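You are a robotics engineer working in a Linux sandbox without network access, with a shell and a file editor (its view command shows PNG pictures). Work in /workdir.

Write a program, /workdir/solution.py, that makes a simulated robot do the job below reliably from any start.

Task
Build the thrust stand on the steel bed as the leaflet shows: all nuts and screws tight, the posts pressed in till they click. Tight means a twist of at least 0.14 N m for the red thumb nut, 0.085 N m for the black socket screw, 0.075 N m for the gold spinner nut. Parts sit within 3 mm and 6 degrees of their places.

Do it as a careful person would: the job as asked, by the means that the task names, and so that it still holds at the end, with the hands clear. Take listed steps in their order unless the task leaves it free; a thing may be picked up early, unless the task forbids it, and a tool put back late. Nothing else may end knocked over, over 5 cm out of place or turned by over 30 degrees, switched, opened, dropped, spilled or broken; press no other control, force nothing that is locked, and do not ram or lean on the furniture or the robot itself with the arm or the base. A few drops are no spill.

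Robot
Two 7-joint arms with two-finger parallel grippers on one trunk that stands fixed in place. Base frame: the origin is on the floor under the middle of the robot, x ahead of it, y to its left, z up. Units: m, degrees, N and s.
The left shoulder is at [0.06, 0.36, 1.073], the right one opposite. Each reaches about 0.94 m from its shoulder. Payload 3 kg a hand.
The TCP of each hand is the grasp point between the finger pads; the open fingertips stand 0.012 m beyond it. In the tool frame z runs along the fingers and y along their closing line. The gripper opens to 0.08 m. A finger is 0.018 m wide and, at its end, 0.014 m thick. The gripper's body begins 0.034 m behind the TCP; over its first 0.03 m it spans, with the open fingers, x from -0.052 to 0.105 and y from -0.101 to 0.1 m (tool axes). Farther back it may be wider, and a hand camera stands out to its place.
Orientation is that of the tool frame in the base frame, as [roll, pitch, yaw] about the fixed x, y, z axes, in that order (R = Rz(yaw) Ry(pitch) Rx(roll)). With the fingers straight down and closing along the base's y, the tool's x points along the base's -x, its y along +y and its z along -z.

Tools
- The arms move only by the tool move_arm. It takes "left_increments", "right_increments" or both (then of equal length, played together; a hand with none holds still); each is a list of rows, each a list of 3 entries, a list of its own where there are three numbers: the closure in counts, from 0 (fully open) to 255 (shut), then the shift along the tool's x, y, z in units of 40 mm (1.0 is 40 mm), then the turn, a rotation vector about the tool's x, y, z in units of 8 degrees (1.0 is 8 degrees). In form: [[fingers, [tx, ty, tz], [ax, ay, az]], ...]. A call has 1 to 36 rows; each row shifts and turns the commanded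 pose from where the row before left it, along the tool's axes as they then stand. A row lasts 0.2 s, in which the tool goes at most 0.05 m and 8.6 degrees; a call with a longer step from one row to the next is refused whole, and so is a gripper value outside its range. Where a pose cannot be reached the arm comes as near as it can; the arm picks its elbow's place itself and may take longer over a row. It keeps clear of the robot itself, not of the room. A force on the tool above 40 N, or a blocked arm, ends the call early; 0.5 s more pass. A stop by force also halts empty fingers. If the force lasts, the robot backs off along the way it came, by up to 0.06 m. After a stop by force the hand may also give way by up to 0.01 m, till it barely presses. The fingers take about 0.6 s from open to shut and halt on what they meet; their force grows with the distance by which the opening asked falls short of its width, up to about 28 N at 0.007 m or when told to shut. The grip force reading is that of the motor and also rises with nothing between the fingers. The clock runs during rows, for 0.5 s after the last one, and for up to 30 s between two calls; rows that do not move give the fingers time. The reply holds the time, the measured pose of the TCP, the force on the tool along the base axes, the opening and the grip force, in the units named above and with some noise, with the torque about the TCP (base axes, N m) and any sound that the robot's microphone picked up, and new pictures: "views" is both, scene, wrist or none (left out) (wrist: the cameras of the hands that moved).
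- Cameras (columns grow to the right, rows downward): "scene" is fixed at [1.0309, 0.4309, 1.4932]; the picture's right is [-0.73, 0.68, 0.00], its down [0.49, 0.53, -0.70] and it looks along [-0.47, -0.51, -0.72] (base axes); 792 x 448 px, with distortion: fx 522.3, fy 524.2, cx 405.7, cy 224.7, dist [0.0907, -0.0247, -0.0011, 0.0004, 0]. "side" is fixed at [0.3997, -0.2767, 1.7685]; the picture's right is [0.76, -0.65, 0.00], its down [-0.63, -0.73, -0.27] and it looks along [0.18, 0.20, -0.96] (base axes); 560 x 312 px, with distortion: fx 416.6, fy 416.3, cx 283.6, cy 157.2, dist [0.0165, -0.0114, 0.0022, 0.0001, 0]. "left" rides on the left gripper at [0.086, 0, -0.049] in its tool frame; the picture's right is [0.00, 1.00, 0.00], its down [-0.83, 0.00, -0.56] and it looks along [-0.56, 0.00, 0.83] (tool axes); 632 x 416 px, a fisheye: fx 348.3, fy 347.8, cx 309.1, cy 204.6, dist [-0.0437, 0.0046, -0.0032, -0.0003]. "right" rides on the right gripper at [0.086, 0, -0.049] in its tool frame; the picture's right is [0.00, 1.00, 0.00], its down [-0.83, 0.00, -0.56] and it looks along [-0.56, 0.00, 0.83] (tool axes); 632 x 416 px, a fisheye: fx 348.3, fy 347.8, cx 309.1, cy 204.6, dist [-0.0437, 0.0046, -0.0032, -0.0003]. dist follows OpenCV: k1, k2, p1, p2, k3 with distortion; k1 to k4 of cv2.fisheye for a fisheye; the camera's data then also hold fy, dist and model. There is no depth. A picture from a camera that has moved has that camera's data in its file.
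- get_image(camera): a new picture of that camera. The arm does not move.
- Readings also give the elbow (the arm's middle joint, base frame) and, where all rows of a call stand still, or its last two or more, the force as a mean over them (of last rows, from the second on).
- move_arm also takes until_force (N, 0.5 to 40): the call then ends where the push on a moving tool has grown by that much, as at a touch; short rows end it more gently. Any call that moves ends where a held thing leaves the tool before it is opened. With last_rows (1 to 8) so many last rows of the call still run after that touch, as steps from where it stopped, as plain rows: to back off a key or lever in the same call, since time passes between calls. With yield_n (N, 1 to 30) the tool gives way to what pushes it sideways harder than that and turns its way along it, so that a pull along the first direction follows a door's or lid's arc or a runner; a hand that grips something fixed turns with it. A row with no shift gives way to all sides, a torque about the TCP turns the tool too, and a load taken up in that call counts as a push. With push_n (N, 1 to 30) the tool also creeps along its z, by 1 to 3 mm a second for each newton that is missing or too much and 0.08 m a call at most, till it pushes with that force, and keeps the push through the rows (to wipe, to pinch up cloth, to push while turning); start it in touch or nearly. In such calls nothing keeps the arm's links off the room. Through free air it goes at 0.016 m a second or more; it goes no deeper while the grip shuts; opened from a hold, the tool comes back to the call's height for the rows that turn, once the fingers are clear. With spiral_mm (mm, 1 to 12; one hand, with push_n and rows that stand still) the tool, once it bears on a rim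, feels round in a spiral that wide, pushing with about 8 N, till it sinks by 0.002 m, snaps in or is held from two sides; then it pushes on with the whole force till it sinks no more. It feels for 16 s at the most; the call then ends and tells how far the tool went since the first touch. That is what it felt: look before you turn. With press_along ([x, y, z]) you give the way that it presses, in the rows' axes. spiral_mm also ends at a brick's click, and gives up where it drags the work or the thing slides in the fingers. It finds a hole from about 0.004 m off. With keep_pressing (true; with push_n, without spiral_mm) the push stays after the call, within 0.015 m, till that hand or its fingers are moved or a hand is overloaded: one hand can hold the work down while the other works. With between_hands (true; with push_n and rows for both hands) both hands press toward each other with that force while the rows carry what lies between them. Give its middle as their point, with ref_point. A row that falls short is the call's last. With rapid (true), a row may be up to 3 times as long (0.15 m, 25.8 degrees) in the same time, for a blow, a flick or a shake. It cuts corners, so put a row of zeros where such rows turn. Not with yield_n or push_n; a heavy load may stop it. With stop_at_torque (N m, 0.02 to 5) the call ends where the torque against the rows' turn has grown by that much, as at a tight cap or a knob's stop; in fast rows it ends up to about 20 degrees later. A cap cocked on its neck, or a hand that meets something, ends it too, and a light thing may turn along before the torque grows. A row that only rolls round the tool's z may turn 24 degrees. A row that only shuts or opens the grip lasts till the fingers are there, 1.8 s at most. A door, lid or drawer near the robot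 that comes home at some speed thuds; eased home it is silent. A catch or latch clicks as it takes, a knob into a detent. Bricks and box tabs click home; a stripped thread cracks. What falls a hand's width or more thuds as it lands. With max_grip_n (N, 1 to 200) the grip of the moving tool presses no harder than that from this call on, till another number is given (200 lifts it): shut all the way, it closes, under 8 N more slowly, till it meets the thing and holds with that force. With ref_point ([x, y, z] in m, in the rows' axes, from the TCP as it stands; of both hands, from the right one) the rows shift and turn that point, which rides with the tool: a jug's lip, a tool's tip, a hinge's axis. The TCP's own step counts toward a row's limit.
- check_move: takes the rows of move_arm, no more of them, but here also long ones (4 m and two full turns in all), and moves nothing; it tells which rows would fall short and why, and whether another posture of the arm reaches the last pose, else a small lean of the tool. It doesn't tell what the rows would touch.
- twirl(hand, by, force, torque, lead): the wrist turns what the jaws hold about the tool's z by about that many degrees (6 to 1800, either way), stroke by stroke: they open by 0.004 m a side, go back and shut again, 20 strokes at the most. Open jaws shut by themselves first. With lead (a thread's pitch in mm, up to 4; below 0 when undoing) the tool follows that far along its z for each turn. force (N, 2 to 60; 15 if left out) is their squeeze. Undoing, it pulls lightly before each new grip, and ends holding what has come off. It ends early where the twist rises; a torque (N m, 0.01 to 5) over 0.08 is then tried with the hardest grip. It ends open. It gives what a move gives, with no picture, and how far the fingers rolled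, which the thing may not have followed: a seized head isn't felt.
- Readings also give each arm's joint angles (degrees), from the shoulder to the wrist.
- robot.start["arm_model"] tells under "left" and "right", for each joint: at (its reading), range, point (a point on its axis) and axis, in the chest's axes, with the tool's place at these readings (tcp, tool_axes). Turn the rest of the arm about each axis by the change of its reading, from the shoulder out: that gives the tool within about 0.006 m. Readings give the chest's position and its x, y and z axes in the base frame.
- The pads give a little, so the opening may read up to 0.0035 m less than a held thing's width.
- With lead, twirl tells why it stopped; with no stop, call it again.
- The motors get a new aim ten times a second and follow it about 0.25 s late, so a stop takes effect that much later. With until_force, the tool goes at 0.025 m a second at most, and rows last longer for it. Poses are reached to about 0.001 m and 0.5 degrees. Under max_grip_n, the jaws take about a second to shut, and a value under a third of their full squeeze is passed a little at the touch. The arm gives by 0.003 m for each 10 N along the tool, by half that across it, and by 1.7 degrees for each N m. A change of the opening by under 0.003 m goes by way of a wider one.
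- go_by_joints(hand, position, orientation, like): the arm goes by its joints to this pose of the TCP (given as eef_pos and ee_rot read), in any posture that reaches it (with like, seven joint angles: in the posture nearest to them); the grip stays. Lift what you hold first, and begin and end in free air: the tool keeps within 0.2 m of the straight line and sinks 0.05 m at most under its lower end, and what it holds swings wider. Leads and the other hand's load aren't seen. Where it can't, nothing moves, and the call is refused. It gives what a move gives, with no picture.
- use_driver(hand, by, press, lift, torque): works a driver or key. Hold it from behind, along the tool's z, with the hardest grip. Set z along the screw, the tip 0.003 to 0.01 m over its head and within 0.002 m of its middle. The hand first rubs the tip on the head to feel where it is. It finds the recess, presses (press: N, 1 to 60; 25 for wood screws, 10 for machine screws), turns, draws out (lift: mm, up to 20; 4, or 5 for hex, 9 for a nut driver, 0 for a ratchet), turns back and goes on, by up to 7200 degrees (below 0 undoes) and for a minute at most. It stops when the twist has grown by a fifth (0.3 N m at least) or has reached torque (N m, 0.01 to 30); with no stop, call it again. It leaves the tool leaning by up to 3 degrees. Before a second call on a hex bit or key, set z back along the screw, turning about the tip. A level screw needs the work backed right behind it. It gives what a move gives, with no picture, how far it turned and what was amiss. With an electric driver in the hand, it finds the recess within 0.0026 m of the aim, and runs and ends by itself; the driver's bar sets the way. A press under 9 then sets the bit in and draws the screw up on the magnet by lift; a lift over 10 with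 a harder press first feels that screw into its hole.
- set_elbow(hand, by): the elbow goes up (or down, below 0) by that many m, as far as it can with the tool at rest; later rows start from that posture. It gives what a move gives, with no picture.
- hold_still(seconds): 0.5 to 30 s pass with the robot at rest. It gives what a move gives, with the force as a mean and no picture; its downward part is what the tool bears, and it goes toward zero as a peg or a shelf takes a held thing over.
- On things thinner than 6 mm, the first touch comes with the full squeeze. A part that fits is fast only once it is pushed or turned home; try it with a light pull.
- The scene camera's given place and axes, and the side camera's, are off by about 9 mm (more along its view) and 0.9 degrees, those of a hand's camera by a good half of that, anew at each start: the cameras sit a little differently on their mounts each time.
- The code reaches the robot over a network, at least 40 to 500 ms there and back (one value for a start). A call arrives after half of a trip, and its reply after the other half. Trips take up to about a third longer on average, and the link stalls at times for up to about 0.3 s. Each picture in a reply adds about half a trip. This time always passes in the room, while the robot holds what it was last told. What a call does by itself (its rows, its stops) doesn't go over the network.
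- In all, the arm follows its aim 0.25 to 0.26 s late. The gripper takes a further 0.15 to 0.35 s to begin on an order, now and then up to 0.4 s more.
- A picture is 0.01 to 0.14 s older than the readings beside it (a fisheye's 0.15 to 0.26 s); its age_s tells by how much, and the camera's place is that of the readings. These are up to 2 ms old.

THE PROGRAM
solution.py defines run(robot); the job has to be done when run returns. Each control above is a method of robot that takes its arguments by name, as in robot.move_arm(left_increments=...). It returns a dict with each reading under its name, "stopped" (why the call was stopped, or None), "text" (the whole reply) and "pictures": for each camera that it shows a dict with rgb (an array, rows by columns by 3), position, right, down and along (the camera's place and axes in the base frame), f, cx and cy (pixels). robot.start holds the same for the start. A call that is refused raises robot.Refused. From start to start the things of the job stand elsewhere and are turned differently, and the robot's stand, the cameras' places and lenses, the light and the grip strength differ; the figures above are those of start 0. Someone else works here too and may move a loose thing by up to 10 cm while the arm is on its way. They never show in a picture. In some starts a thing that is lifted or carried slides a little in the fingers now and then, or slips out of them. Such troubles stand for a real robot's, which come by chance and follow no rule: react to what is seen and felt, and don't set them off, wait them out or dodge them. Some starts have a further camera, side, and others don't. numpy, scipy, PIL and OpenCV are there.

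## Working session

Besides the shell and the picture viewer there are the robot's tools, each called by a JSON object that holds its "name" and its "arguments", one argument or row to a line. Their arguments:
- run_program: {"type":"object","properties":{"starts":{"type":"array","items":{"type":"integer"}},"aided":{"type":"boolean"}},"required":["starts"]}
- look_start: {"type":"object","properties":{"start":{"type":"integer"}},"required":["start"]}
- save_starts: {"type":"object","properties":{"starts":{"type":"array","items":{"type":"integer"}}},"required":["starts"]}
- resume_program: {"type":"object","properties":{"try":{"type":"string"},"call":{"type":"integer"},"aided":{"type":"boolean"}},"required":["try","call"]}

Start 0 reads:
clock: 0.0
left_eef_pos: [0.5787, 0.108, 1.033]
left_ee_rot: [-180.0, 0.0, 180.0]
left_contact_force: [-0.6, 0.5, 0.0]
left_moment: [0.01, -0.05, 0.01]
left_gripper_width: 0.0798
left_finger_force: 0.1
left_joint angles: [20.5, 7.0, 5.5, 115.4, -0.8, 57.6, 26.4]
left_elbow: [0.1696, 0.3118, 1.3777]
right_eef_pos: [0.463, -0.2927, 0.9838]
right_ee_rot: [180.0, 0.0, 180.0]
right_contact_force: [0.0, -0.7, 0.0]
right_moment: [0.0, 0.0, 0.02]
right_gripper_width: 0.08
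right_finger_force: 0.0
right_joint angles: [4.9, -16.8, 4.7, 151.0, 1.9, 45.8, 8.1]
right_elbow: [0.0465, -0.355, 1.3967]
chest position: [0.0, -0.0001, 1.0729]
chest axes: [[1.0, -0.0002, 0.0], [0.0002, 1.0, 0.0], [0.0, 0.0, 1.0]]
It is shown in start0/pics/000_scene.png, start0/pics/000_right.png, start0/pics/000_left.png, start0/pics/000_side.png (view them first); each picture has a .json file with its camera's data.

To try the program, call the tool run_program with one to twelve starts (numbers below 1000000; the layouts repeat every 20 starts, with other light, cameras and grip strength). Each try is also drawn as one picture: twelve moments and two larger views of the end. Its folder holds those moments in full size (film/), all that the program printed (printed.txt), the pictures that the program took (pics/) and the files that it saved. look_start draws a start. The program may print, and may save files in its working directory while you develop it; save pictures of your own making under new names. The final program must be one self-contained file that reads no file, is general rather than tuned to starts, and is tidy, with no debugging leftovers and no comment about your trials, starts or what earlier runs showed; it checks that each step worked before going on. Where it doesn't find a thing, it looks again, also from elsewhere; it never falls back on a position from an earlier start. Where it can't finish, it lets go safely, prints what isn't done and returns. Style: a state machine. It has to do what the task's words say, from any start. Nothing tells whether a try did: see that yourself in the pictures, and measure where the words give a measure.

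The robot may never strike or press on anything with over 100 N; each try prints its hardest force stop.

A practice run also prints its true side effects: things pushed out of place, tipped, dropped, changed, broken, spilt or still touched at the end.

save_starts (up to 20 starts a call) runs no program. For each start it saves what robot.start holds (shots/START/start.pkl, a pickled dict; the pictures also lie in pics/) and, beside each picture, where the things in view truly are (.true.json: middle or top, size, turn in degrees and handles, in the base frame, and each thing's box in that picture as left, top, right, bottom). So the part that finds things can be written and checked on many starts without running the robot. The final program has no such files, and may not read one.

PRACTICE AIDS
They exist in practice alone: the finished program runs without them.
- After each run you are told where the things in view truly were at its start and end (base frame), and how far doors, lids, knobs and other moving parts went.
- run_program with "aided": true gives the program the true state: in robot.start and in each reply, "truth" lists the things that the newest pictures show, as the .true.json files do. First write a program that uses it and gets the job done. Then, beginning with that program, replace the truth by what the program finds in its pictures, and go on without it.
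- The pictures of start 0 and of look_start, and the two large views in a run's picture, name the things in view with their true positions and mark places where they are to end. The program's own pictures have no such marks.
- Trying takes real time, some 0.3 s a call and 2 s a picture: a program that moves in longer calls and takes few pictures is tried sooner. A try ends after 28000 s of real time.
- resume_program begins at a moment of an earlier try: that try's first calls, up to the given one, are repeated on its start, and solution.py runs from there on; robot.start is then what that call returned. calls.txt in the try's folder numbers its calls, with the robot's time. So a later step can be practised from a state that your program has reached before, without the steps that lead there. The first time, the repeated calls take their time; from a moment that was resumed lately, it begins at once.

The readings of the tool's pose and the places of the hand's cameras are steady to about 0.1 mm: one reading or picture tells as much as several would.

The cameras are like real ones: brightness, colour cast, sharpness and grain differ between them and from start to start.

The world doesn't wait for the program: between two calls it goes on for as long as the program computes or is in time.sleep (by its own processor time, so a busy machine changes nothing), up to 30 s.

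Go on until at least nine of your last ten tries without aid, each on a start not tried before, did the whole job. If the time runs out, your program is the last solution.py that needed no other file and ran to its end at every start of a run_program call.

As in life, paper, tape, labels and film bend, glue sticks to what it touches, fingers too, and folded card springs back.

```bash
cd /workdir; ls -laR . | head -50; cat start0/pics/*.json; nproc; free -g; python3 --version; pip list 2>/dev/null
```

```text
.:
total 16
drwxr-xr-x  4 agent agent 4096 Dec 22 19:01 .
drwxr-xr-x 22 root  root  4096 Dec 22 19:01 ..
drwxr-xr-x  2 agent agent 4096 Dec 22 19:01 pics
drwxr-xr-x  3 agent agent 4096 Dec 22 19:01 start0

./pics:
total 8
drwxr-xr-x 2 agent agent 4096 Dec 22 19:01 .
drwxr-xr-x 4 agent agent 4096 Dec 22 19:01 ..

./start0:
total 12
drwxr-xr-x 3 agent agent 4096 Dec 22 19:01 .
drwxr-xr-x 4 agent agent 4096 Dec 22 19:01 ..
drwxr-xr-x 2 agent agent 4096 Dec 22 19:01 pics

./start0/pics:
total 1420
drwxr-xr-x 2 agent agent   4096 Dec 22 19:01 .
drwxr-xr-x 3 agent agent   4096 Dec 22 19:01 ..
-rw-r--r-- 1 agent agent    272 Jan  1  1970 000_left.json
-rw-r--r-- 1 agent agent 356662 Jan  1  1970 000_left.png
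-rw-r--r-- 1 agent agent    273 Jan  1  1970 000_right.json
-rw-r--r-- 1 agent agent 330383 Jan  1  1970 000_right.png
-rw-r--r-- 1 agent agent    275 Jan  1  1970 000_scene.json
-rw-r--r-- 1 agent agent 474694 Jan  1  1970 000_scene.png
-rw-r--r-- 1 agent agent    277 Jan  1  1970 000_side.json
-rw-r--r-- 1 agent agent 261985 Jan  1  1970 000_side.png
{"position": [0.4923, 0.1077, 1.0821], "right": [-0.0012, 1.0, -0.0003], "down": [0.827, 0.0012, 0.5621], "along": [0.5621, 0.0003, -0.827], "f": 348.3, "cx": 309.1, "cy": 204.6, "fy": 347.8, "dist": [-0.0437, 0.0046, -0.0032, -0.0003], "model": "fisheye", "age_s": 0.225}{"position": [0.3768, -0.293, 1.0322], "right": [-0.0015, 1.0, -0.0006], "down": [0.8272, 0.0016, 0.5619], "along": [0.5619, 0.0003, -0.8272], "f": 348.3, "cx": 309.1, "cy": 204.6, "fy": 347.8, "dist": [-0.0437, 0.0046, -0.0032, -0.0003], "model": "fisheye", "age_s": 0.18}{"position": [1.0309, 0.4309, 1.4932], "right": [-0.7341, 0.679, 0.0], "down": [0.4861, 0.5255, -0.6983], "along": [-0.4741, -0.5126, -0.7159], "f": 522.3, "cx": 405.7, "cy": 224.7, "fy": 524.2, "dist": [0.0907, -0.0247, -0.0011, 0.0004, 0], "model": "radial", "age_s": 0.04}{"position": [0.3997, -0.2767, 1.7685], "right": [0.7578, -0.6525, 0.0], "down": [-0.6282, -0.7296, -0.2704], "along": [0.1764, 0.2049, -0.9628], "f": 416.6, "cx": 283.6, "cy": 157.2, "fy": 416.3, "dist": [0.0165, -0.0114, 0.0022, 0.0001, 0], "model": "radial", "age_s": 0.044}2
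               total        used        free      shared  buff/cache   available
Mem:               3           0           3           0           0           3
Swap:              0           0           0
Python 3.13.15
```

View /workdir/start0/pics/000_scene.png

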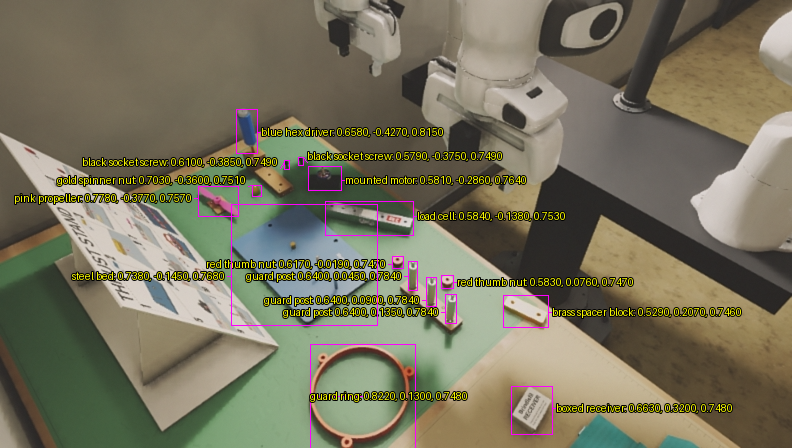

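View /workdir/start0/pics/000_right.png

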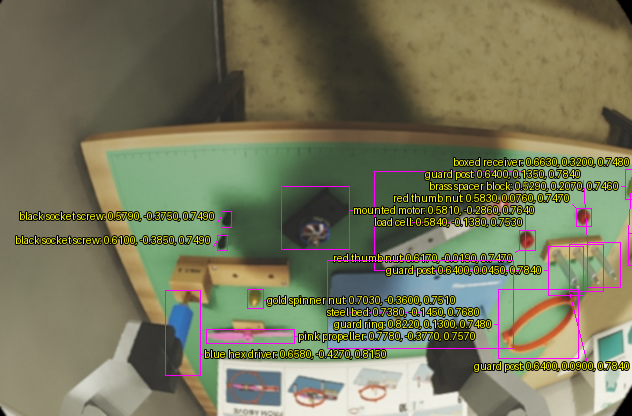

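View /workdir/start0/pics/000_left.png

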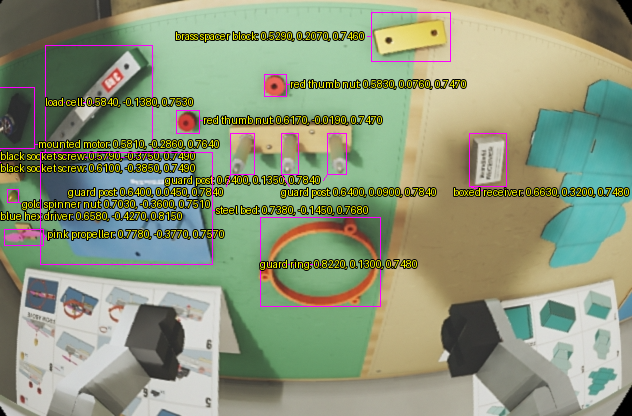

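View /workdir/start0/pics/000_side.png

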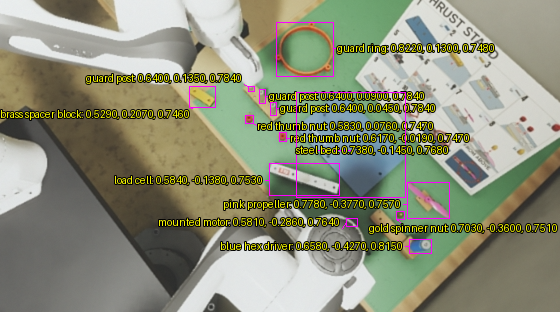

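{"name": "save_starts", "arguments": {
  "starts": [0,1,2,3,4,5,6,7,8,9,10,11,12,13,14,15,16,17,18,19]
}}

```text
shots/0: start.pkl, pics/000_scene.true.json, pics/000_right.true.json, pics/000_left.true.json, pics/000_side.true.json
shots/1: start.pkl, pics/000_scene.true.json, pics/000_right.true.json, pics/000_left.true.json, pics/000_side.true.json
shots/2: start.pkl, pics/000_scene.true.json, pics/000_right.true.json, pics/000_left.true.json, pics/000_side.true.json
shots/3: start.pkl, pics/000_scene.true.json, pics/000_right.true.json, pics/000_left.true.json, pics/000_side.true.json
shots/4: start.pkl, pics/000_scene.true.json, pics/000_right.true.json, pics/000_left.true.json, pics/000_side.true.json
shots/5: start.pkl, pics/000_scene.true.json, pics/000_right.true.json, pics/000_left.true.json, pics/000_side.true.json
shots/6: start.pkl, pics/000_scene.true.json, pics/000_right.true.json, pics/000_left.true.json, pics/000_side.true.json
shots/7: start.pkl, pics/000_scene.true.json, pics/000_right.true.json, pics/000_left.true.json, pics/000_side.true.json
shots/8: start.pkl, pics/000_scene.true.json, pics/000_right.true.json, pics/000_left.true.json, pics/000_side.true.json
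shots/9: start.pkl, pics/000_scene.true.json, pics/000_right.true.json, pics/000_left.true.json, pics/000_side.true.json
shots/10: start.pkl, pics/000_scene.true.json, pics/000_right.true.json, pics/000_left.true.json, pics/000_side.true.json
shots/11: start.pkl, pics/000_scene.true.json, pics/000_right.true.json, pics/000_left.true.json, pics/000_side.true.json
shots/12: start.pkl, pics/000_scene.true.json, pics/000_right.true.json, pics/000_left.true.json, pics/000_side.true.json
shots/13: start.pkl, pics/000_scene.true.json, pics/000_right.true.json, pics/000_left.true.json, pics/000_side.true.json
shots/14: start.pkl, pics/000_scene.true.json, pics/000_right.true.json, pics/000_left.true.json, pics/000_side.true.json
shots/15: start.pkl, pics/000_scene.true.json, pics/000_right.true.json, pics/000_left.true.json, pics/000_side.true.json
shots/16: start.pkl, pics/000_scene.true.json, pics/000_right.true.json, pics/000_left.true.json, pics/000_side.true.json
shots/17: start.pkl, pics/000_scene.true.json, pics/000_right.true.json, pics/000_left.true.json, pics/000_side.true.json
shots/18: start.pkl, pics/000_scene.true.json, pics/000_right.true.json, pics/000_left.true.json, pics/000_side.true.json
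shots/19: start.pkl, pics/000_scene.true.json, pics/000_right.true.json, pics/000_left.true.json, pics/000_side.true.json
```

```bash
cd /workdir; ls shots/0 shots/0/pics; cat shots/0/pics/000_scene.true.json; echo; python3 -c "
import pickle
s=pickle.load(open('shots/0/start.pkl','rb'))
for k,v in s.items():
    if k=='pictures':
        for c,p in v.items(): print(c,{a:(b.shape if hasattr(b,'shape') else b) for a,b in p.items()})
    else: print(k,':',v)
import cv2,scipy,numpy,PIL
print(cv2.__version__,scipy.__version__,numpy.__version__,PIL.__version__)
"
```

```text
shots/0:
pics
start.pkl

shots/0/pics:
000_left.json
000_left.png
000_left.true.json
000_right.json
000_right.png
000_right.true.json
000_scene.json
000_scene.png
000_scene.true.json
000_side.json
000_side.png
000_side.true.json
{"time_s": 0.0, "things": [{"name": "brass spacer block", "centre": [0.529, 0.207, 0.746], "size": [0.071, 0.024, 0.012], "yaw": -75.0, "tilt": 0, "foot_top_z": [0.74, 0.752], "box": [503, 295, 548, 327]}, {"name": "load cell", "centre": [0.584, -0.138, 0.753], "size": [0.175, 0.024, 0.026], "yaw": -59.0, "tilt": 0, "foot_top_z": [0.74, 0.767], "box": [325, 201, 413, 235]}, {"name": "mounted motor", "centre": [0.581, -0.286, 0.764], "size": [0.066, 0.032, 0.048], "yaw": -44.0, "tilt": 0, "foot_top_z": [0.74, 0.788], "box": [308, 166, 341, 190]}, {"name": "pink propeller", "centre": [0.778, -0.377, 0.757], "size": [0.127, 0.018, 0.009], "yaw": -78.0, "tilt": 0, "foot_top_z": [0.753, 0.762], "box": [198, 186, 238, 216]}, {"name": "guard ring", "centre": [0.822, 0.13, 0.748], "size": [0.16, 0.152, 0.016], "yaw": 157.0, "tilt": 0, "foot_top_z": [0.74, 0.756], "box": [310, 344, 415, 451]}, {"name": "red thumb nut", "centre": [0.617, -0.019, 0.747], "size": [0.02, 0.02, 0.014], "yaw":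 -48.0, "tilt": 0, "foot_top_z": [0.74, 0.754], "box": [392, 256, 403, 268]}, {"name": "red thumb nut", "centre": [0.583, 0.076, 0.747], "size": [0.02, 0.02, 0.014], "yaw": 55.0, "tilt": 0, "foot_top_z": [0.74, 0.754], "box": [441, 275, 453, 288]}, {"name": "black socket screw", "centre": [0.579, -0.375, 0.749], "size": [0.01, 0.01, 0.018], "yaw": -90.0, "tilt": 0, "foot_top_z": [0.74, 0.758], "box": [298, 157, 303, 165]}, {"name": "black socket screw", "centre": [0.61, -0.385, 0.749], "size": [0.01, 0.01, 0.018], "yaw": -87.0, "tilt": 0, "foot_top_z": [0.74, 0.758], "box": [284, 160, 289, 169]}, {"name": "guard post", "centre": [0.64, 0.135, 0.784], "size": [0.016, 0.016, 0.076], "yaw": -90.0, "tilt": 0, "foot_top_z": [0.746, 0.822], "box": [445, 294, 456, 323]}, {"name": "guard post", "centre": [0.64, 0.09, 0.784], "size": [0.016, 0.016, 0.076], "yaw": -90.0, "tilt": 0, "foot_top_z": [0.746, 0.822], "box": [426, 277, 436, 306]}, {"name": "guard post", "centre": [0.64, 0.045, 0.784], "size": [0.016, 0.016, 0.076], "yaw": -90.0, "tilt": 0, "foot_top_z": [0.746, 0.822], "box": [408, 261, 417, 290]}, {"name": "gold spinner nut", "centre": [0.703, -0.36, 0.751], "size": [0.016, 0.016, 0.022], "yaw": -129.0, "tilt": 0, "foot_top_z": [0.74, 0.762], "box": [252, 185, 261, 196]}, {"name": "blue hex driver", "centre": [0.658, -0.427, 0.815], "size": [0.026, 0.023, 0.143], "yaw": -90.0, "tilt": 0, "foot_top_z": [0.744, 0.887], "box": [236, 109, 257, 153]}, {"name": "boxed receiver", "centre": [0.663, 0.32, 0.748], "size": [0.054, 0.036, 0.016], "yaw": -170.0, "tilt": 0, "foot_top_z": [0.74, 0.756], "box": [511, 386, 552, 434]}, {"name": "steel bed", "centre": [0.738, -0.145, 0.768], "size": [0.243, 0.16, 0.056], "yaw": -90.0, "tilt": 0, "foot_top_z": [0.74, 0.796], "box": [231, 204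, 377, 325]}]}
stopped : None
text : clock: 0.0
left_eef_pos: [0.5787, 0.108, 1.033]
left_ee_rot: [-180.0, 0.0, 180.0]
left_contact_force: [-0.6, 0.5, 0.0]
left_moment: [0.01, -0.05, 0.01]
left_gripper_width: 0.0798
left_finger_force: 0.1
left_joint angles: [20.5, 7.0, 5.5, 115.4, -0.8, 57.6, 26.4]
left_elbow: [0.1696, 0.3118, 1.3777]
right_eef_pos: [0.463, -0.2927, 0.9838]
right_ee_rot: [180.0, 0.0, 180.0]
right_contact_force: [0.0, -0.7, 0.0]
right_moment: [0.0, 0.0, 0.02]
right_gripper_width: 0.08
right_finger_force: 0.0
right_joint angles: [4.9, -16.8, 4.7, 151.0, 1.9, 45.8, 8.1]
right_elbow: [0.0465, -0.355, 1.3967]
chest position: [0.0, -0.0001, 1.0729]
chest axes: [[1.0, -0.0002, 0.0], [0.0002, 1.0, 0.0], [0.0, 0.0, 1.0]]
clock : 0.0
left_eef_pos : [0.5787, 0.108, 1.033]
left_ee_rot : [-180.0, 0.0, 180.0]
left_contact_force : [-0.6, 0.5, 0.0]
left_moment : [0.01, -0.05, 0.01]
left_gripper_width : 0.0798
left_finger_force : 0.1
left_joint angles : [20.5, 7.0, 5.5, 115.4, -0.8, 57.6, 26.4]
left_elbow : [0.1696, 0.3118, 1.3777]
right_eef_pos : [0.463, -0.2927, 0.9838]
right_ee_rot : [180.0, 0.0, 180.0]
right_contact_force : [0.0, -0.7, 0.0]
right_moment : [0.0, 0.0, 0.02]
right_gripper_width : 0.08
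right_finger_force : 0.0
right_joint angles : [4.9, -16.8, 4.7, 151.0, 1.9, 45.8, 8.1]
right_elbow : [0.0465, -0.355, 1.3967]
chest position : [0.0, -0.0001, 1.0729]
chest axes : [[1.0, -0.0002, 0.0], [0.0002, 1.0, 0.0], [0.0, 0.0, 1.0]]
scene {'position': (3,), 'right': (3,), 'down': (3,), 'along': (3,), 'f': 522.3, 'cx': 405.7, 'cy': 224.7, 'fy': 524.2, 'dist': (5,), 'model': 'radial', 'age_s': 0.04, 'rgb': (448, 792, 3)}
right {'position': (3,), 'right': (3,), 'down': (3,), 'along': (3,), 'f': 348.3, 'cx': 309.1, 'cy': 204.6, 'fy': 347.8, 'dist': (4,), 'model': 'fisheye', 'age_s': 0.18, 'rgb': (416, 632, 3)}
left {'position': (3,), 'right': (3,), 'down': (3,), 'along': (3,), 'f': 348.3, 'cx': 309.1, 'cy': 204.6, 'fy': 347.8, 'dist': (4,), 'model': 'fisheye', 'age_s': 0.225, 'rgb': (416, 632, 3)}
side {'position': (3,), 'right': (3,), 'down': (3,), 'along': (3,), 'f': 416.6, 'cx': 283.6, 'cy': 157.2, 'fy': 416.3, 'dist': (5,), 'model': 'radial', 'age_s': 0.044, 'rgb': (312, 560, 3)}
arm_model : {'left': {'at': [20.52, 7.04, 5.55, 115.45, -0.8, 57.55, 26.44], 'range': [[-164.0, 164.0], [-99.0, 99.0], [-164.0, 164.0], [6.0, 174.0], [-164.0, 164.0], [-33.0, 179.0], [-209.0, 119.0]], 'point': [[0.06, 0.36, 0.0], [0.06, 0.36, 0.0], [0.0963, 0.3464, 0.3136], [0.1698, 0.3104, 0.3036], [0.5, 0.1473, 0.1671], [0.5, 0.1473, 0.1671], [0.5788, 0.1081, 0.0601]], 'axis': [[0.0, 0.0, -1.0], [0.3506, 0.9365, 0.0], [-0.1147, 0.043, -0.9925], [0.4388, 0.8985, -0.0118], [-0.7555, 0.376, 0.5366], [0.4455, 0.8953, 0.0], [0.0, 0.0, 1.0]], 'slides': [False, False, False, False, False, False, False], 'tcp': [0.5788, 0.1081, -0.0399], 'tool_axes': [[-1.0, 0.0003, 0.0], [0.0003, 1.0, 0.0], [0.0, 0.0, -1.0]]}, 'right': {'at': [4.87, -16.82, 4.7, 150.97, 1.89, 45.82, 8.06], 'range': [[-164.0, 164.0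], [-99.0, 99.0], [-164.0, 164.0], [6.0, 174.0], [-164.0, 164.0], [-33.0, 179.0], [-209.0, 119.0]], 'point': [[0.06, -0.36, 0.0], [0.06, -0.36, 0.0], [-0.0311, -0.3678, 0.3025], [0.0467, -0.3543, 0.3263], [0.3759, -0.305, 0.1178], [0.3759, -0.305, 0.1178], [0.463, -0.2927, 0.0108]], 'axis': [[0.0, 0.0, 1.0], [-0.0848, 0.9964, 0.0], [-0.2883, -0.0246, 0.9572], [-0.1628, 0.9864, -0.0237], [0.71, 0.1004, -0.697], [-0.1401, 0.9901, 0.0], [-0.0001, -0.0001, -1.0]], 'slides': [False, False, False, False, False, False, False], 'tcp': [0.463, -0.2927, -0.0892], 'tool_axes': [[-1.0, 0.0002, 0.0001], [0.0002, 1.0, -0.0001], [-0.0001, -0.0001, -1.0]]}}
4.12.0 1.16.1 2.3.5 12.3.0
```

```bash
cd /workdir; python3 -c "
import json,pickle,glob
for i in range(20):
    s=pickle.load(open(f'shots/{i}/start.pkl','rb'))
    print('---',i,s['left_eef_pos'],s['right_eef_pos'],s['left_ee_rot'],s['chest position'],list(s['pictures']), s['pictures']['scene']['position'], s['pictures']['left']['f'],s['pictures']['left']['rgb'].shape)
    T={}
    for f in glob.glob(f'shots/{i}/pics/*.true.json'):
        for t in json.load(open(f))['things']:
            T[(t['name'],tuple(t['centre']))]=t
    print('; '.join(f\"{t['name'].split()[-1]} {t['centre'][0]:.3f},{t['centre'][1]:.3f},{t['centre'][2]:.3f} y{t['yaw']:.0f}\" for k,t in sorted(T.items())))
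"
```

```text
--- 0 [0.5787, 0.108, 1.033] [0.463, -0.2927, 0.9838] [-180.0, 0.0, 180.0] [0.0, -0.0001, 1.0729] ['scene', 'right', 'left', 'side'] [1.0309 0.4309 1.4932] 348.3 (416, 632, 3)
screw 0.579,-0.375,0.749 y-90; screw 0.610,-0.385,0.749 y-87; driver 0.658,-0.427,0.815 y-90; receiver 0.663,0.320,0.748 y-170; block 0.529,0.207,0.746 y-75; nut 0.703,-0.360,0.751 y-129; post 0.640,0.045,0.784 y-90; post 0.640,0.090,0.784 y-90; post 0.640,0.135,0.784 y-90; ring 0.822,0.130,0.748 y157; cell 0.584,-0.138,0.753 y-59; motor 0.581,-0.286,0.764 y-44; propeller 0.778,-0.377,0.757 y-78; nut 0.583,0.076,0.747 y55; nut 0.617,-0.019,0.747 y-48; bed 0.738,-0.145,0.768 y-90
--- 1 [0.5149, 0.1628, 1.0622] [0.5554, -0.3754, 1.045] [-180.0, 0.0, 180.0] [-0.0002, 0.0, 1.0729] ['scene', 'right', 'left', 'side'] [0.8179 0.5043 1.4003] 348.3 (416, 632, 3)
screw 0.517,-0.505,0.749 y45; screw 0.771,-0.265,0.749 y125; driver 0.558,-0.427,0.815 y-90; receiver 0.563,0.320,0.748 y-170; block 0.457,0.052,0.746 y97; nut 0.410,-0.250,0.751 y-141; post 0.540,0.045,0.784 y-90; post 0.540,0.090,0.784 y-90; post 0.540,0.135,0.784 y-90; ring 0.664,0.164,0.748 y5; cell 0.470,-0.129,0.753 y95; motor 0.471,-0.320,0.764 y42; propeller 0.678,-0.377,0.757 y-78; nut 0.632,0.041,0.747 y24; nut 0.754,0.008,0.747 y48; bed 0.638,-0.145,0.768 y-90
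--- 2 [0.6057, 0.0019, 1.0429] [0.4686, -0.4929, 1.0108] [-180.0, 0.0, -180.0] [0.0, -0.0002, 1.073] ['scene', 'right', 'left', 'side'] [0.9466 0.3766 1.3975] 348.3 (416, 632, 3)
screw 0.747,-0.129,0.749 y-96; screw 0.756,-0.514,0.749 y-147; driver 0.558,-0.527,0.815 y-90; receiver 0.563,0.220,0.748 y-170; block 0.502,-0.104,0.746 y-23; nut 0.526,-0.366,0.751 y128; post 0.540,-0.055,0.784 y-90; post 0.540,-0.010,0.784 y-90; post 0.540,0.035,0.784 y-90; ring 0.679,0.019,0.748 y145; cell 0.440,-0.326,0.753 y-78; motor 0.612,-0.427,0.764 y99; propeller 0.678,-0.477,0.757 y-78; nut 0.435,0.085,0.747 y-79; nut 0.454,0.022,0.747 y8; bed 0.638,-0.244,0.768 y-90
--- 3 [0.4809, 0.0644, 1.0065] [0.4423, -0.2997, 1.0594] [180.0, 0.0, -180.0] [0.0, -0.0001, 1.0731] ['scene', 'right', 'left', 'side'] [0.3911 0.5789 1.3578] 348.3 (416, 632, 3)
screw 0.458,-0.364,0.749 y-142; screw 0.527,-0.050,0.749 y43; driver 0.608,-0.477,0.815 y-90; receiver 0.613,0.270,0.748 y-170; block 0.497,-0.118,0.746 y-100; nut 0.466,-0.233,0.751 y28; post 0.590,-0.005,0.784 y-90; post 0.590,0.040,0.784 y-90; post 0.590,0.085,0.784 y-90; ring 0.739,0.103,0.748 y-21; cell 0.533,-0.266,0.753 y-89; motor 0.503,-0.460,0.764 y95; propeller 0.728,-0.427,0.757 y-78; nut 0.525,0.035,0.747 y-84; nut 0.601,0.166,0.747 y-74; bed 0.688,-0.195,0.768 y-90
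--- 4 [0.663, 0.1586, 1.0188] [0.5523, -0.4252, 1.0138] [180.0, 0.0, -180.0] [-0.0, -0.0001, 1.073] ['scene', 'right', 'left', 'side'] [0.1994 0.1789 1.6562] 348.3 (416, 632, 3)Traceback (most recent call last):
  File "<string>", line 10, in <module>
    print('; '.join(f"{t['name'].split()[-1]} {t['centre'][0]:.3f},{t['centre'][1]:.3f},{t['centre'][2]:.3f} y{t['yaw']:.0f}" for k,t in sorted(T.items())))
          ~~~~~~~~~^^^^^^^^^^^^^^^^^^^^^^^^^^^^^^^^^^^^^^^^^^^^^^^^^^^^^^^^^^^^^^^^^^^^^^^^^^^^^^^^^^^^^^^^^^^^^^^^^^^^^^^^^^^^^^^^^^^^^^^^^^^^^^^^^^^^^^^^
  File "<string>", line 10, in <genexpr>
    print('; '.join(f"{t['name'].split()[-1]} {t['centre'][0]:.3f},{t['centre'][1]:.3f},{t['centre'][2]:.3f} y{t['yaw']:.0f}" for k,t in sorted(T.items())))
                                                                                                               ~^^^^^^^
KeyError: 'yaw'
```

```bash
cd /workdir; mkdir -p v; python3 -c "
import cv2,numpy as np
for k in range(2):
    ims=[cv2.imread(f'shots/{i}/pics/000_scene.png') for i in range(k*10,k*10+10)]
    print([i.shape for i in ims])
    ims=[cv2.resize(i,(660,373)) for i in ims]
    ims+= [ims[0]*0]*2
    cv2.imwrite(f'v/scenes{k}.png',np.vstack([np.hstack(ims[r*3:r*3+3]) for r in range(4)]))
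"
```

```text
[(448, 792, 3), (448, 792, 3), (448, 792, 3), (448, 792, 3), (448, 792, 3), (448, 792, 3), (448, 792, 3), (448, 792, 3), (448, 792, 3), (448, 792, 3)]
[(448, 792, 3), (448, 792, 3), (448, 792, 3), (448, 792, 3), (448, 792, 3), (448, 792, 3), (448, 792, 3), (448, 792, 3), (448, 792, 3), (448, 792, 3)]
```

```bash
cd /workdir; python3 -c "
import json,pickle,glob
for i in range(4,20):
    s=pickle.load(open(f'shots/{i}/start.pkl','rb'))
    print('---',i,s['left_eef_pos'],s['right_eef_pos'],list(s['pictures']), s['pictures']['scene']['position'])
    T={}
    for f in glob.glob(f'shots/{i}/pics/*.true.json'):
        for t in json.load(open(f))['things']:
            if 'centre' not in t or 'yaw' not in t: print(t); continue
            T[(t['name'],tuple(t['centre']))]=t
    print('; '.join(f\"{t['name'].split()[-1]} {t['centre'][0]:.3f},{t['centre'][1]:.3f} y{t['yaw']:.0f}\"+(' TILT' if t['tilt'] else '') for k,t in sorted(T.items()) if 'post' not in t['name'] and 'receiver' not in t['name']))
"
```

```text
--- 4 [0.663, 0.1586, 1.0188] [0.5523, -0.4252, 1.0138] ['scene', 'right', 'left', 'side'] [0.1994 0.1789 1.6562]
{'name': 'teal mailer right inner wall', 'centre': [0.581, 0.315, 0.741], 'handles': [[0.581, 0.295, 0.741]], 'moves': 'turns', 'axis': [-1.0, 0.0, 0.0], 'pivot': [0.581, 0.343, 0.741], 'now': -0.0, 'shut_open': [90.0, 0.0], 'box': [409, 137, 423, 148]}
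{'name': 'teal mailer right inner wall', 'centre': [0.581, 0.315, 0.741], 'handles': [[0.581, 0.295, 0.741]], 'moves': 'turns', 'axis': [-1.0, 0.0, 0.0], 'pivot': [0.581, 0.343, 0.741], 'now': -0.0, 'shut_open': [90.0, 0.0], 'box': [194, 411, 219, 452]}
{'name': 'teal mailer right inner wall', 'centre': [0.581, 0.315, 0.741], 'handles': [[0.581, 0.295, 0.741]], 'moves': 'turns', 'axis': [-1.0, 0.0, 0.0], 'pivot': [0.581, 0.343, 0.741], 'now': -0.0, 'shut_open': [90.0, 0.0], 'box': [675, 161, 681, 178]}
{'name': 'teal mailer right inner wall', 'centre': [0.581, 0.315, 0.741], 'handles': [[0.581, 0.295, 0.741]], 'moves': 'turns', 'axis': [-1.0, 0.0, 0.0], 'pivot': [0.581, 0.343, 0.741], 'now': -0.0, 'shut_open': [90.0, 0.0], 'box': [422, -35, 511, 62]}
screw 0.677,-0.443 y-141; screw 0.797,-0.528 y-6; driver 0.608,-0.527 y-90; block 0.550,0.114 y-76; nut 0.557,-0.330 y96; ring 0.783,0.073 y-10; cell 0.506,-0.199 y-104; motor 0.473,-0.511 y62; propeller 0.728,-0.477 y-78; nut 0.502,0.010 y121; nut 0.658,-0.061 y138
--- 5 [0.4805, 0.0671, 0.9949] [0.5907, -0.3666, 1.0479] ['scene', 'right', 'left', 'side'] [-0.0657  0.2923  1.4335]
screw 0.419,-0.422 y37; screw 0.701,-0.235 y18; driver 0.508,-0.427 y-90; block 0.555,0.032 y-121; nut 0.376,-0.234 y-143; ring 0.768,0.138 y-116; cell 0.441,-0.157 y73; motor 0.450,-0.489 y-160; propeller 0.628,-0.377 y-78; nut 0.388,0.097 y-21; nut 0.392,-0.298 y21; bed 0.588,-0.145 y-90
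--- 6 [0.6538, 0.1817, 1.0676] [0.4324, -0.2849, 1.0221] ['scene', 'right', 'left', 'side'] [0.3322 0.6178 1.5047]
screw 0.426,-0.344 y62; screw 0.792,-0.280 y-40; driver 0.558,-0.427 y-90; block 0.450,0.116 y141; nut 0.831,-0.382 y167; ring 0.658,0.192 y-168; cell 0.423,-0.160 y-91; motor 0.481,-0.285 y-179; propeller 0.678,-0.377 y-78; nut 0.411,0.221 y39; nut 0.496,-0.099 y-82; bed 0.638,-0.145 y-90
--- 7 [0.5848, 0.1346, 1.027] [0.4175, -0.3426, 0.9912] ['scene', 'right', 'left', 'side'] [0.4757 0.6104 1.4635]
screw 0.399,-0.364 y112; screw 0.444,-0.255 y91; driver 0.508,-0.427 y-90; block 0.377,-0.198 y76; nut 0.448,-0.081 y-83; ring 0.713,0.175 y178; cell 0.707,-0.054 y-86; motor 0.436,-0.314 y-17; propeller 0.628,-0.377 y-78; nut 0.384,-0.030 y90; nut 0.449,-0.195 y137; bed 0.588,-0.144 y-90
--- 8 [0.4847, -0.0207, 0.9893] [0.3965, -0.4187, 1.0527] ['scene', 'right', 'left', 'side'] [0.836  0.4698 1.3733]
screw 0.423,-0.372 y-71; screw 0.758,-0.219 y86; driver 0.558,-0.527 y-90; block 0.477,-0.357 y81; nut 0.622,-0.488 y149; ring 0.678,0.017 y-144; cell 0.473,-0.183 y-91; motor 0.471,-0.534 y-53; propeller 0.678,-0.477 y-78; nut 0.523,-0.151 y119; nut 0.524,-0.288 y-30; bed 0.638,-0.244 y-90
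--- 9 [0.5053, 0.1282, 1.0284] [0.4631, -0.2991, 0.9961] ['scene', 'right', 'left', 'side'] [0.8718 0.511  1.4311]
screw 0.463,-0.395 y-161; screw 0.801,-0.410 y-171; driver 0.508,-0.427 y-90; block 0.384,-0.004 y62; nut 0.564,-0.387 y104; ring 0.663,0.077 y5; cell 0.459,-0.194 y92; motor 0.423,-0.350 y-178; propeller 0.628,-0.377 y-78; nut 0.377,0.091 y12; nut 0.428,0.175 y-78; bed 0.588,-0.145 y-90
--- 10 [0.5641, 0.1776, 1.0197] [0.445, -0.2891, 1.0196] ['scene', 'right', 'left', 'side'] [0.0092 0.2008 1.5959]
screw 0.351,-0.421 y-47; screw 0.664,-0.301 y-173; driver 0.458,-0.427 y-90; block 0.555,0.220 y-172; nut 0.372,-0.364 y144; ring 0.554,0.105 y2; cell 0.371,-0.211 y-118; motor 0.521,-0.445 y-86; propeller 0.578,-0.377 y-78; nut 0.350,0.078 y-57; nut 0.408,-0.048 y53; bed 0.538,-0.145 y-90
--- 11 [0.6227, 0.1218, 1.0335] [0.5721, -0.3681, 0.9986] ['scene', 'right', 'left', 'side'] [0.4254 0.5469 1.4478]
screw 0.409,-0.340 y85; screw 0.515,-0.422 y-112; driver 0.458,-0.427 y-90; block 0.396,-0.057 y-111; nut 0.630,-0.320 y87; ring 0.573,0.118 y16; leaflet 0.791,-0.228 y-94; cell 0.330,-0.170 y81; motor 0.342,-0.370 y-121; propeller 0.578,-0.377 y-78; nut 0.381,0.057 y19; nut 0.423,-0.182 y-84; bed 0.538,-0.145 y-90
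--- 12 [0.481, 0.0618, 0.996] [0.403, -0.3456, 1.0091] ['scene', 'right', 'left', 'side'] [0.91   0.1296 1.5788]
screw 0.455,-0.306 y84; screw 0.718,-0.082 y-22; driver 0.508,-0.427 y-90; block 0.412,-0.015 y137; nut 0.700,-0.285 y13; ring 0.630,0.114 y-97; cell 0.450,-0.160 y-94; motor 0.561,-0.420 y70; propeller 0.628,-0.377 y-78; nut 0.386,-0.094 y-130; nut 0.422,0.062 y178; bed 0.588,-0.144 y-90
--- 13 [0.683, 0.1129, 1.0009] [0.5603, -0.3803, 1.0569] ['scene', 'right', 'left', 'side'] [0.6149 0.5424 1.3654]
screw 0.497,-0.510 y-19; screw 0.561,-0.420 y-63; driver 0.508,-0.427 y-90; block 0.419,-0.013 y122; nut 0.443,-0.142 y46; ring 0.610,0.119 y8; leaflet 0.853,-0.173 y-92; cell 0.372,-0.162 y-87; motor 0.451,-0.256 y-24; propeller 0.628,-0.377 y-78; nut 0.389,0.089 y115; nut 0.423,-0.093 y81
--- 14 [0.6363, 0.1747, 1.0335] [0.5451, -0.3237, 1.0368] ['scene', 'right', 'left', 'side'] [0.0016 0.7695 1.5239]
screw 0.675,-0.347 y-10; screw 0.701,-0.192 y-63; driver 0.508,-0.477 y-90; block 0.456,0.147 y8; nut 0.708,-0.424 y-161; ring 0.606,0.028 y4; cell 0.452,-0.239 y-107; motor 0.375,-0.168 y-74; propeller 0.628,-0.427 y-78; nut 0.429,-0.118 y-26; nut 0.591,0.141 y153; bed 0.588,-0.194 y-90
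--- 15 [0.6119, 0.1256, 1.05] [0.4871, -0.2559, 0.9776] ['scene', 'right', 'left', 'side'] [0.2405 0.5852 1.9267]
screw 0.424,-0.419 y38; screw 0.495,-0.466 y20; driver 0.558,-0.427 y-90; block 0.418,0.064 y-117; nut 0.407,-0.385 y-8; ring 0.691,0.100 y-4; cell 0.498,-0.109 y-80; motor 0.611,-0.468 y-64; propeller 0.678,-0.377 y-78; nut 0.441,0.143 y17; nut 0.454,0.203 y27; bed 0.638,-0.144 y-90
--- 16 [0.5889, 0.1651, 1.0285] [0.4142, -0.3507, 0.9785] ['scene', 'right', 'left', 'side'] [0.3599 0.5726 1.4042]
screw 0.433,-0.498 y122; screw 0.505,-0.341 y-68; driver 0.558,-0.427 y-90; block 0.442,0.063 y112; nut 0.619,-0.502 y103; ring 0.736,0.156 y-14; cell 0.482,-0.078 y-100; motor 0.454,-0.251 y65; propeller 0.678,-0.377 y-78; nut 0.421,-0.154 y-68; nut 0.586,0.082 y152; bed 0.638,-0.144 y-90
--- 17 [0.6131, -0.0442, 1.0658] [0.3684, -0.4217, 0.9913] ['scene', 'right', 'left', 'side'] [0.774  0.4337 1.4042]
screw 0.566,-0.379 y-62; screw 0.742,-0.262 y5; driver 0.508,-0.477 y-90; block 0.380,0.015 y-110; nut 0.500,-0.551 y142; ring 0.641,0.069 y127; leaflet 0.895,-0.178 y-87; cell 0.428,-0.113 y-130; motor 0.411,-0.363 y-156; propeller 0.628,-0.427 y-78; nut 0.449,-0.216 y107; nut 0.459,0.153 y94; bed 0.588,-0.194 y-90
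--- 18 [0.4838, -0.0339, 1.0199] [0.4146, -0.434, 1.0408] ['scene', 'right', 'left', 'side'] [0.8153 0.2253 1.5266]
screw 0.386,-0.307 y22; screw 0.632,-0.544 y-172; driver 0.458,-0.627 y-90; block 0.396,-0.021 y-94; nut 0.367,-0.705 y-78; ring 0.637,0.009 y-14; cell 0.399,-0.414 y-114; motor 0.377,-0.598 y-88; propeller 0.578,-0.577 y-78; nut 0.392,-0.225 y113; nut 0.544,-0.167 y-82; bed 0.538,-0.345 y-90
--- 19 [0.6502, 0.1873, 1.0556] [0.6109, -0.3373, 0.9856] ['scene', 'right', 'left', 'side'] [0.2574 0.0256 1.7429]
screw 0.524,-0.152 y23; screw 0.631,-0.409 y-156; driver 0.558,-0.427 y-90; block 0.443,0.056 y119; nut 0.434,-0.320 y28; ring 0.678,0.129 y113; cell 0.474,-0.168 y84; motor 0.474,-0.423 y155; propeller 0.678,-0.377 y-78; nut 0.446,0.211 y-23; nut 0.515,0.219 y-52; bed 0.638,-0.145 y-90
```

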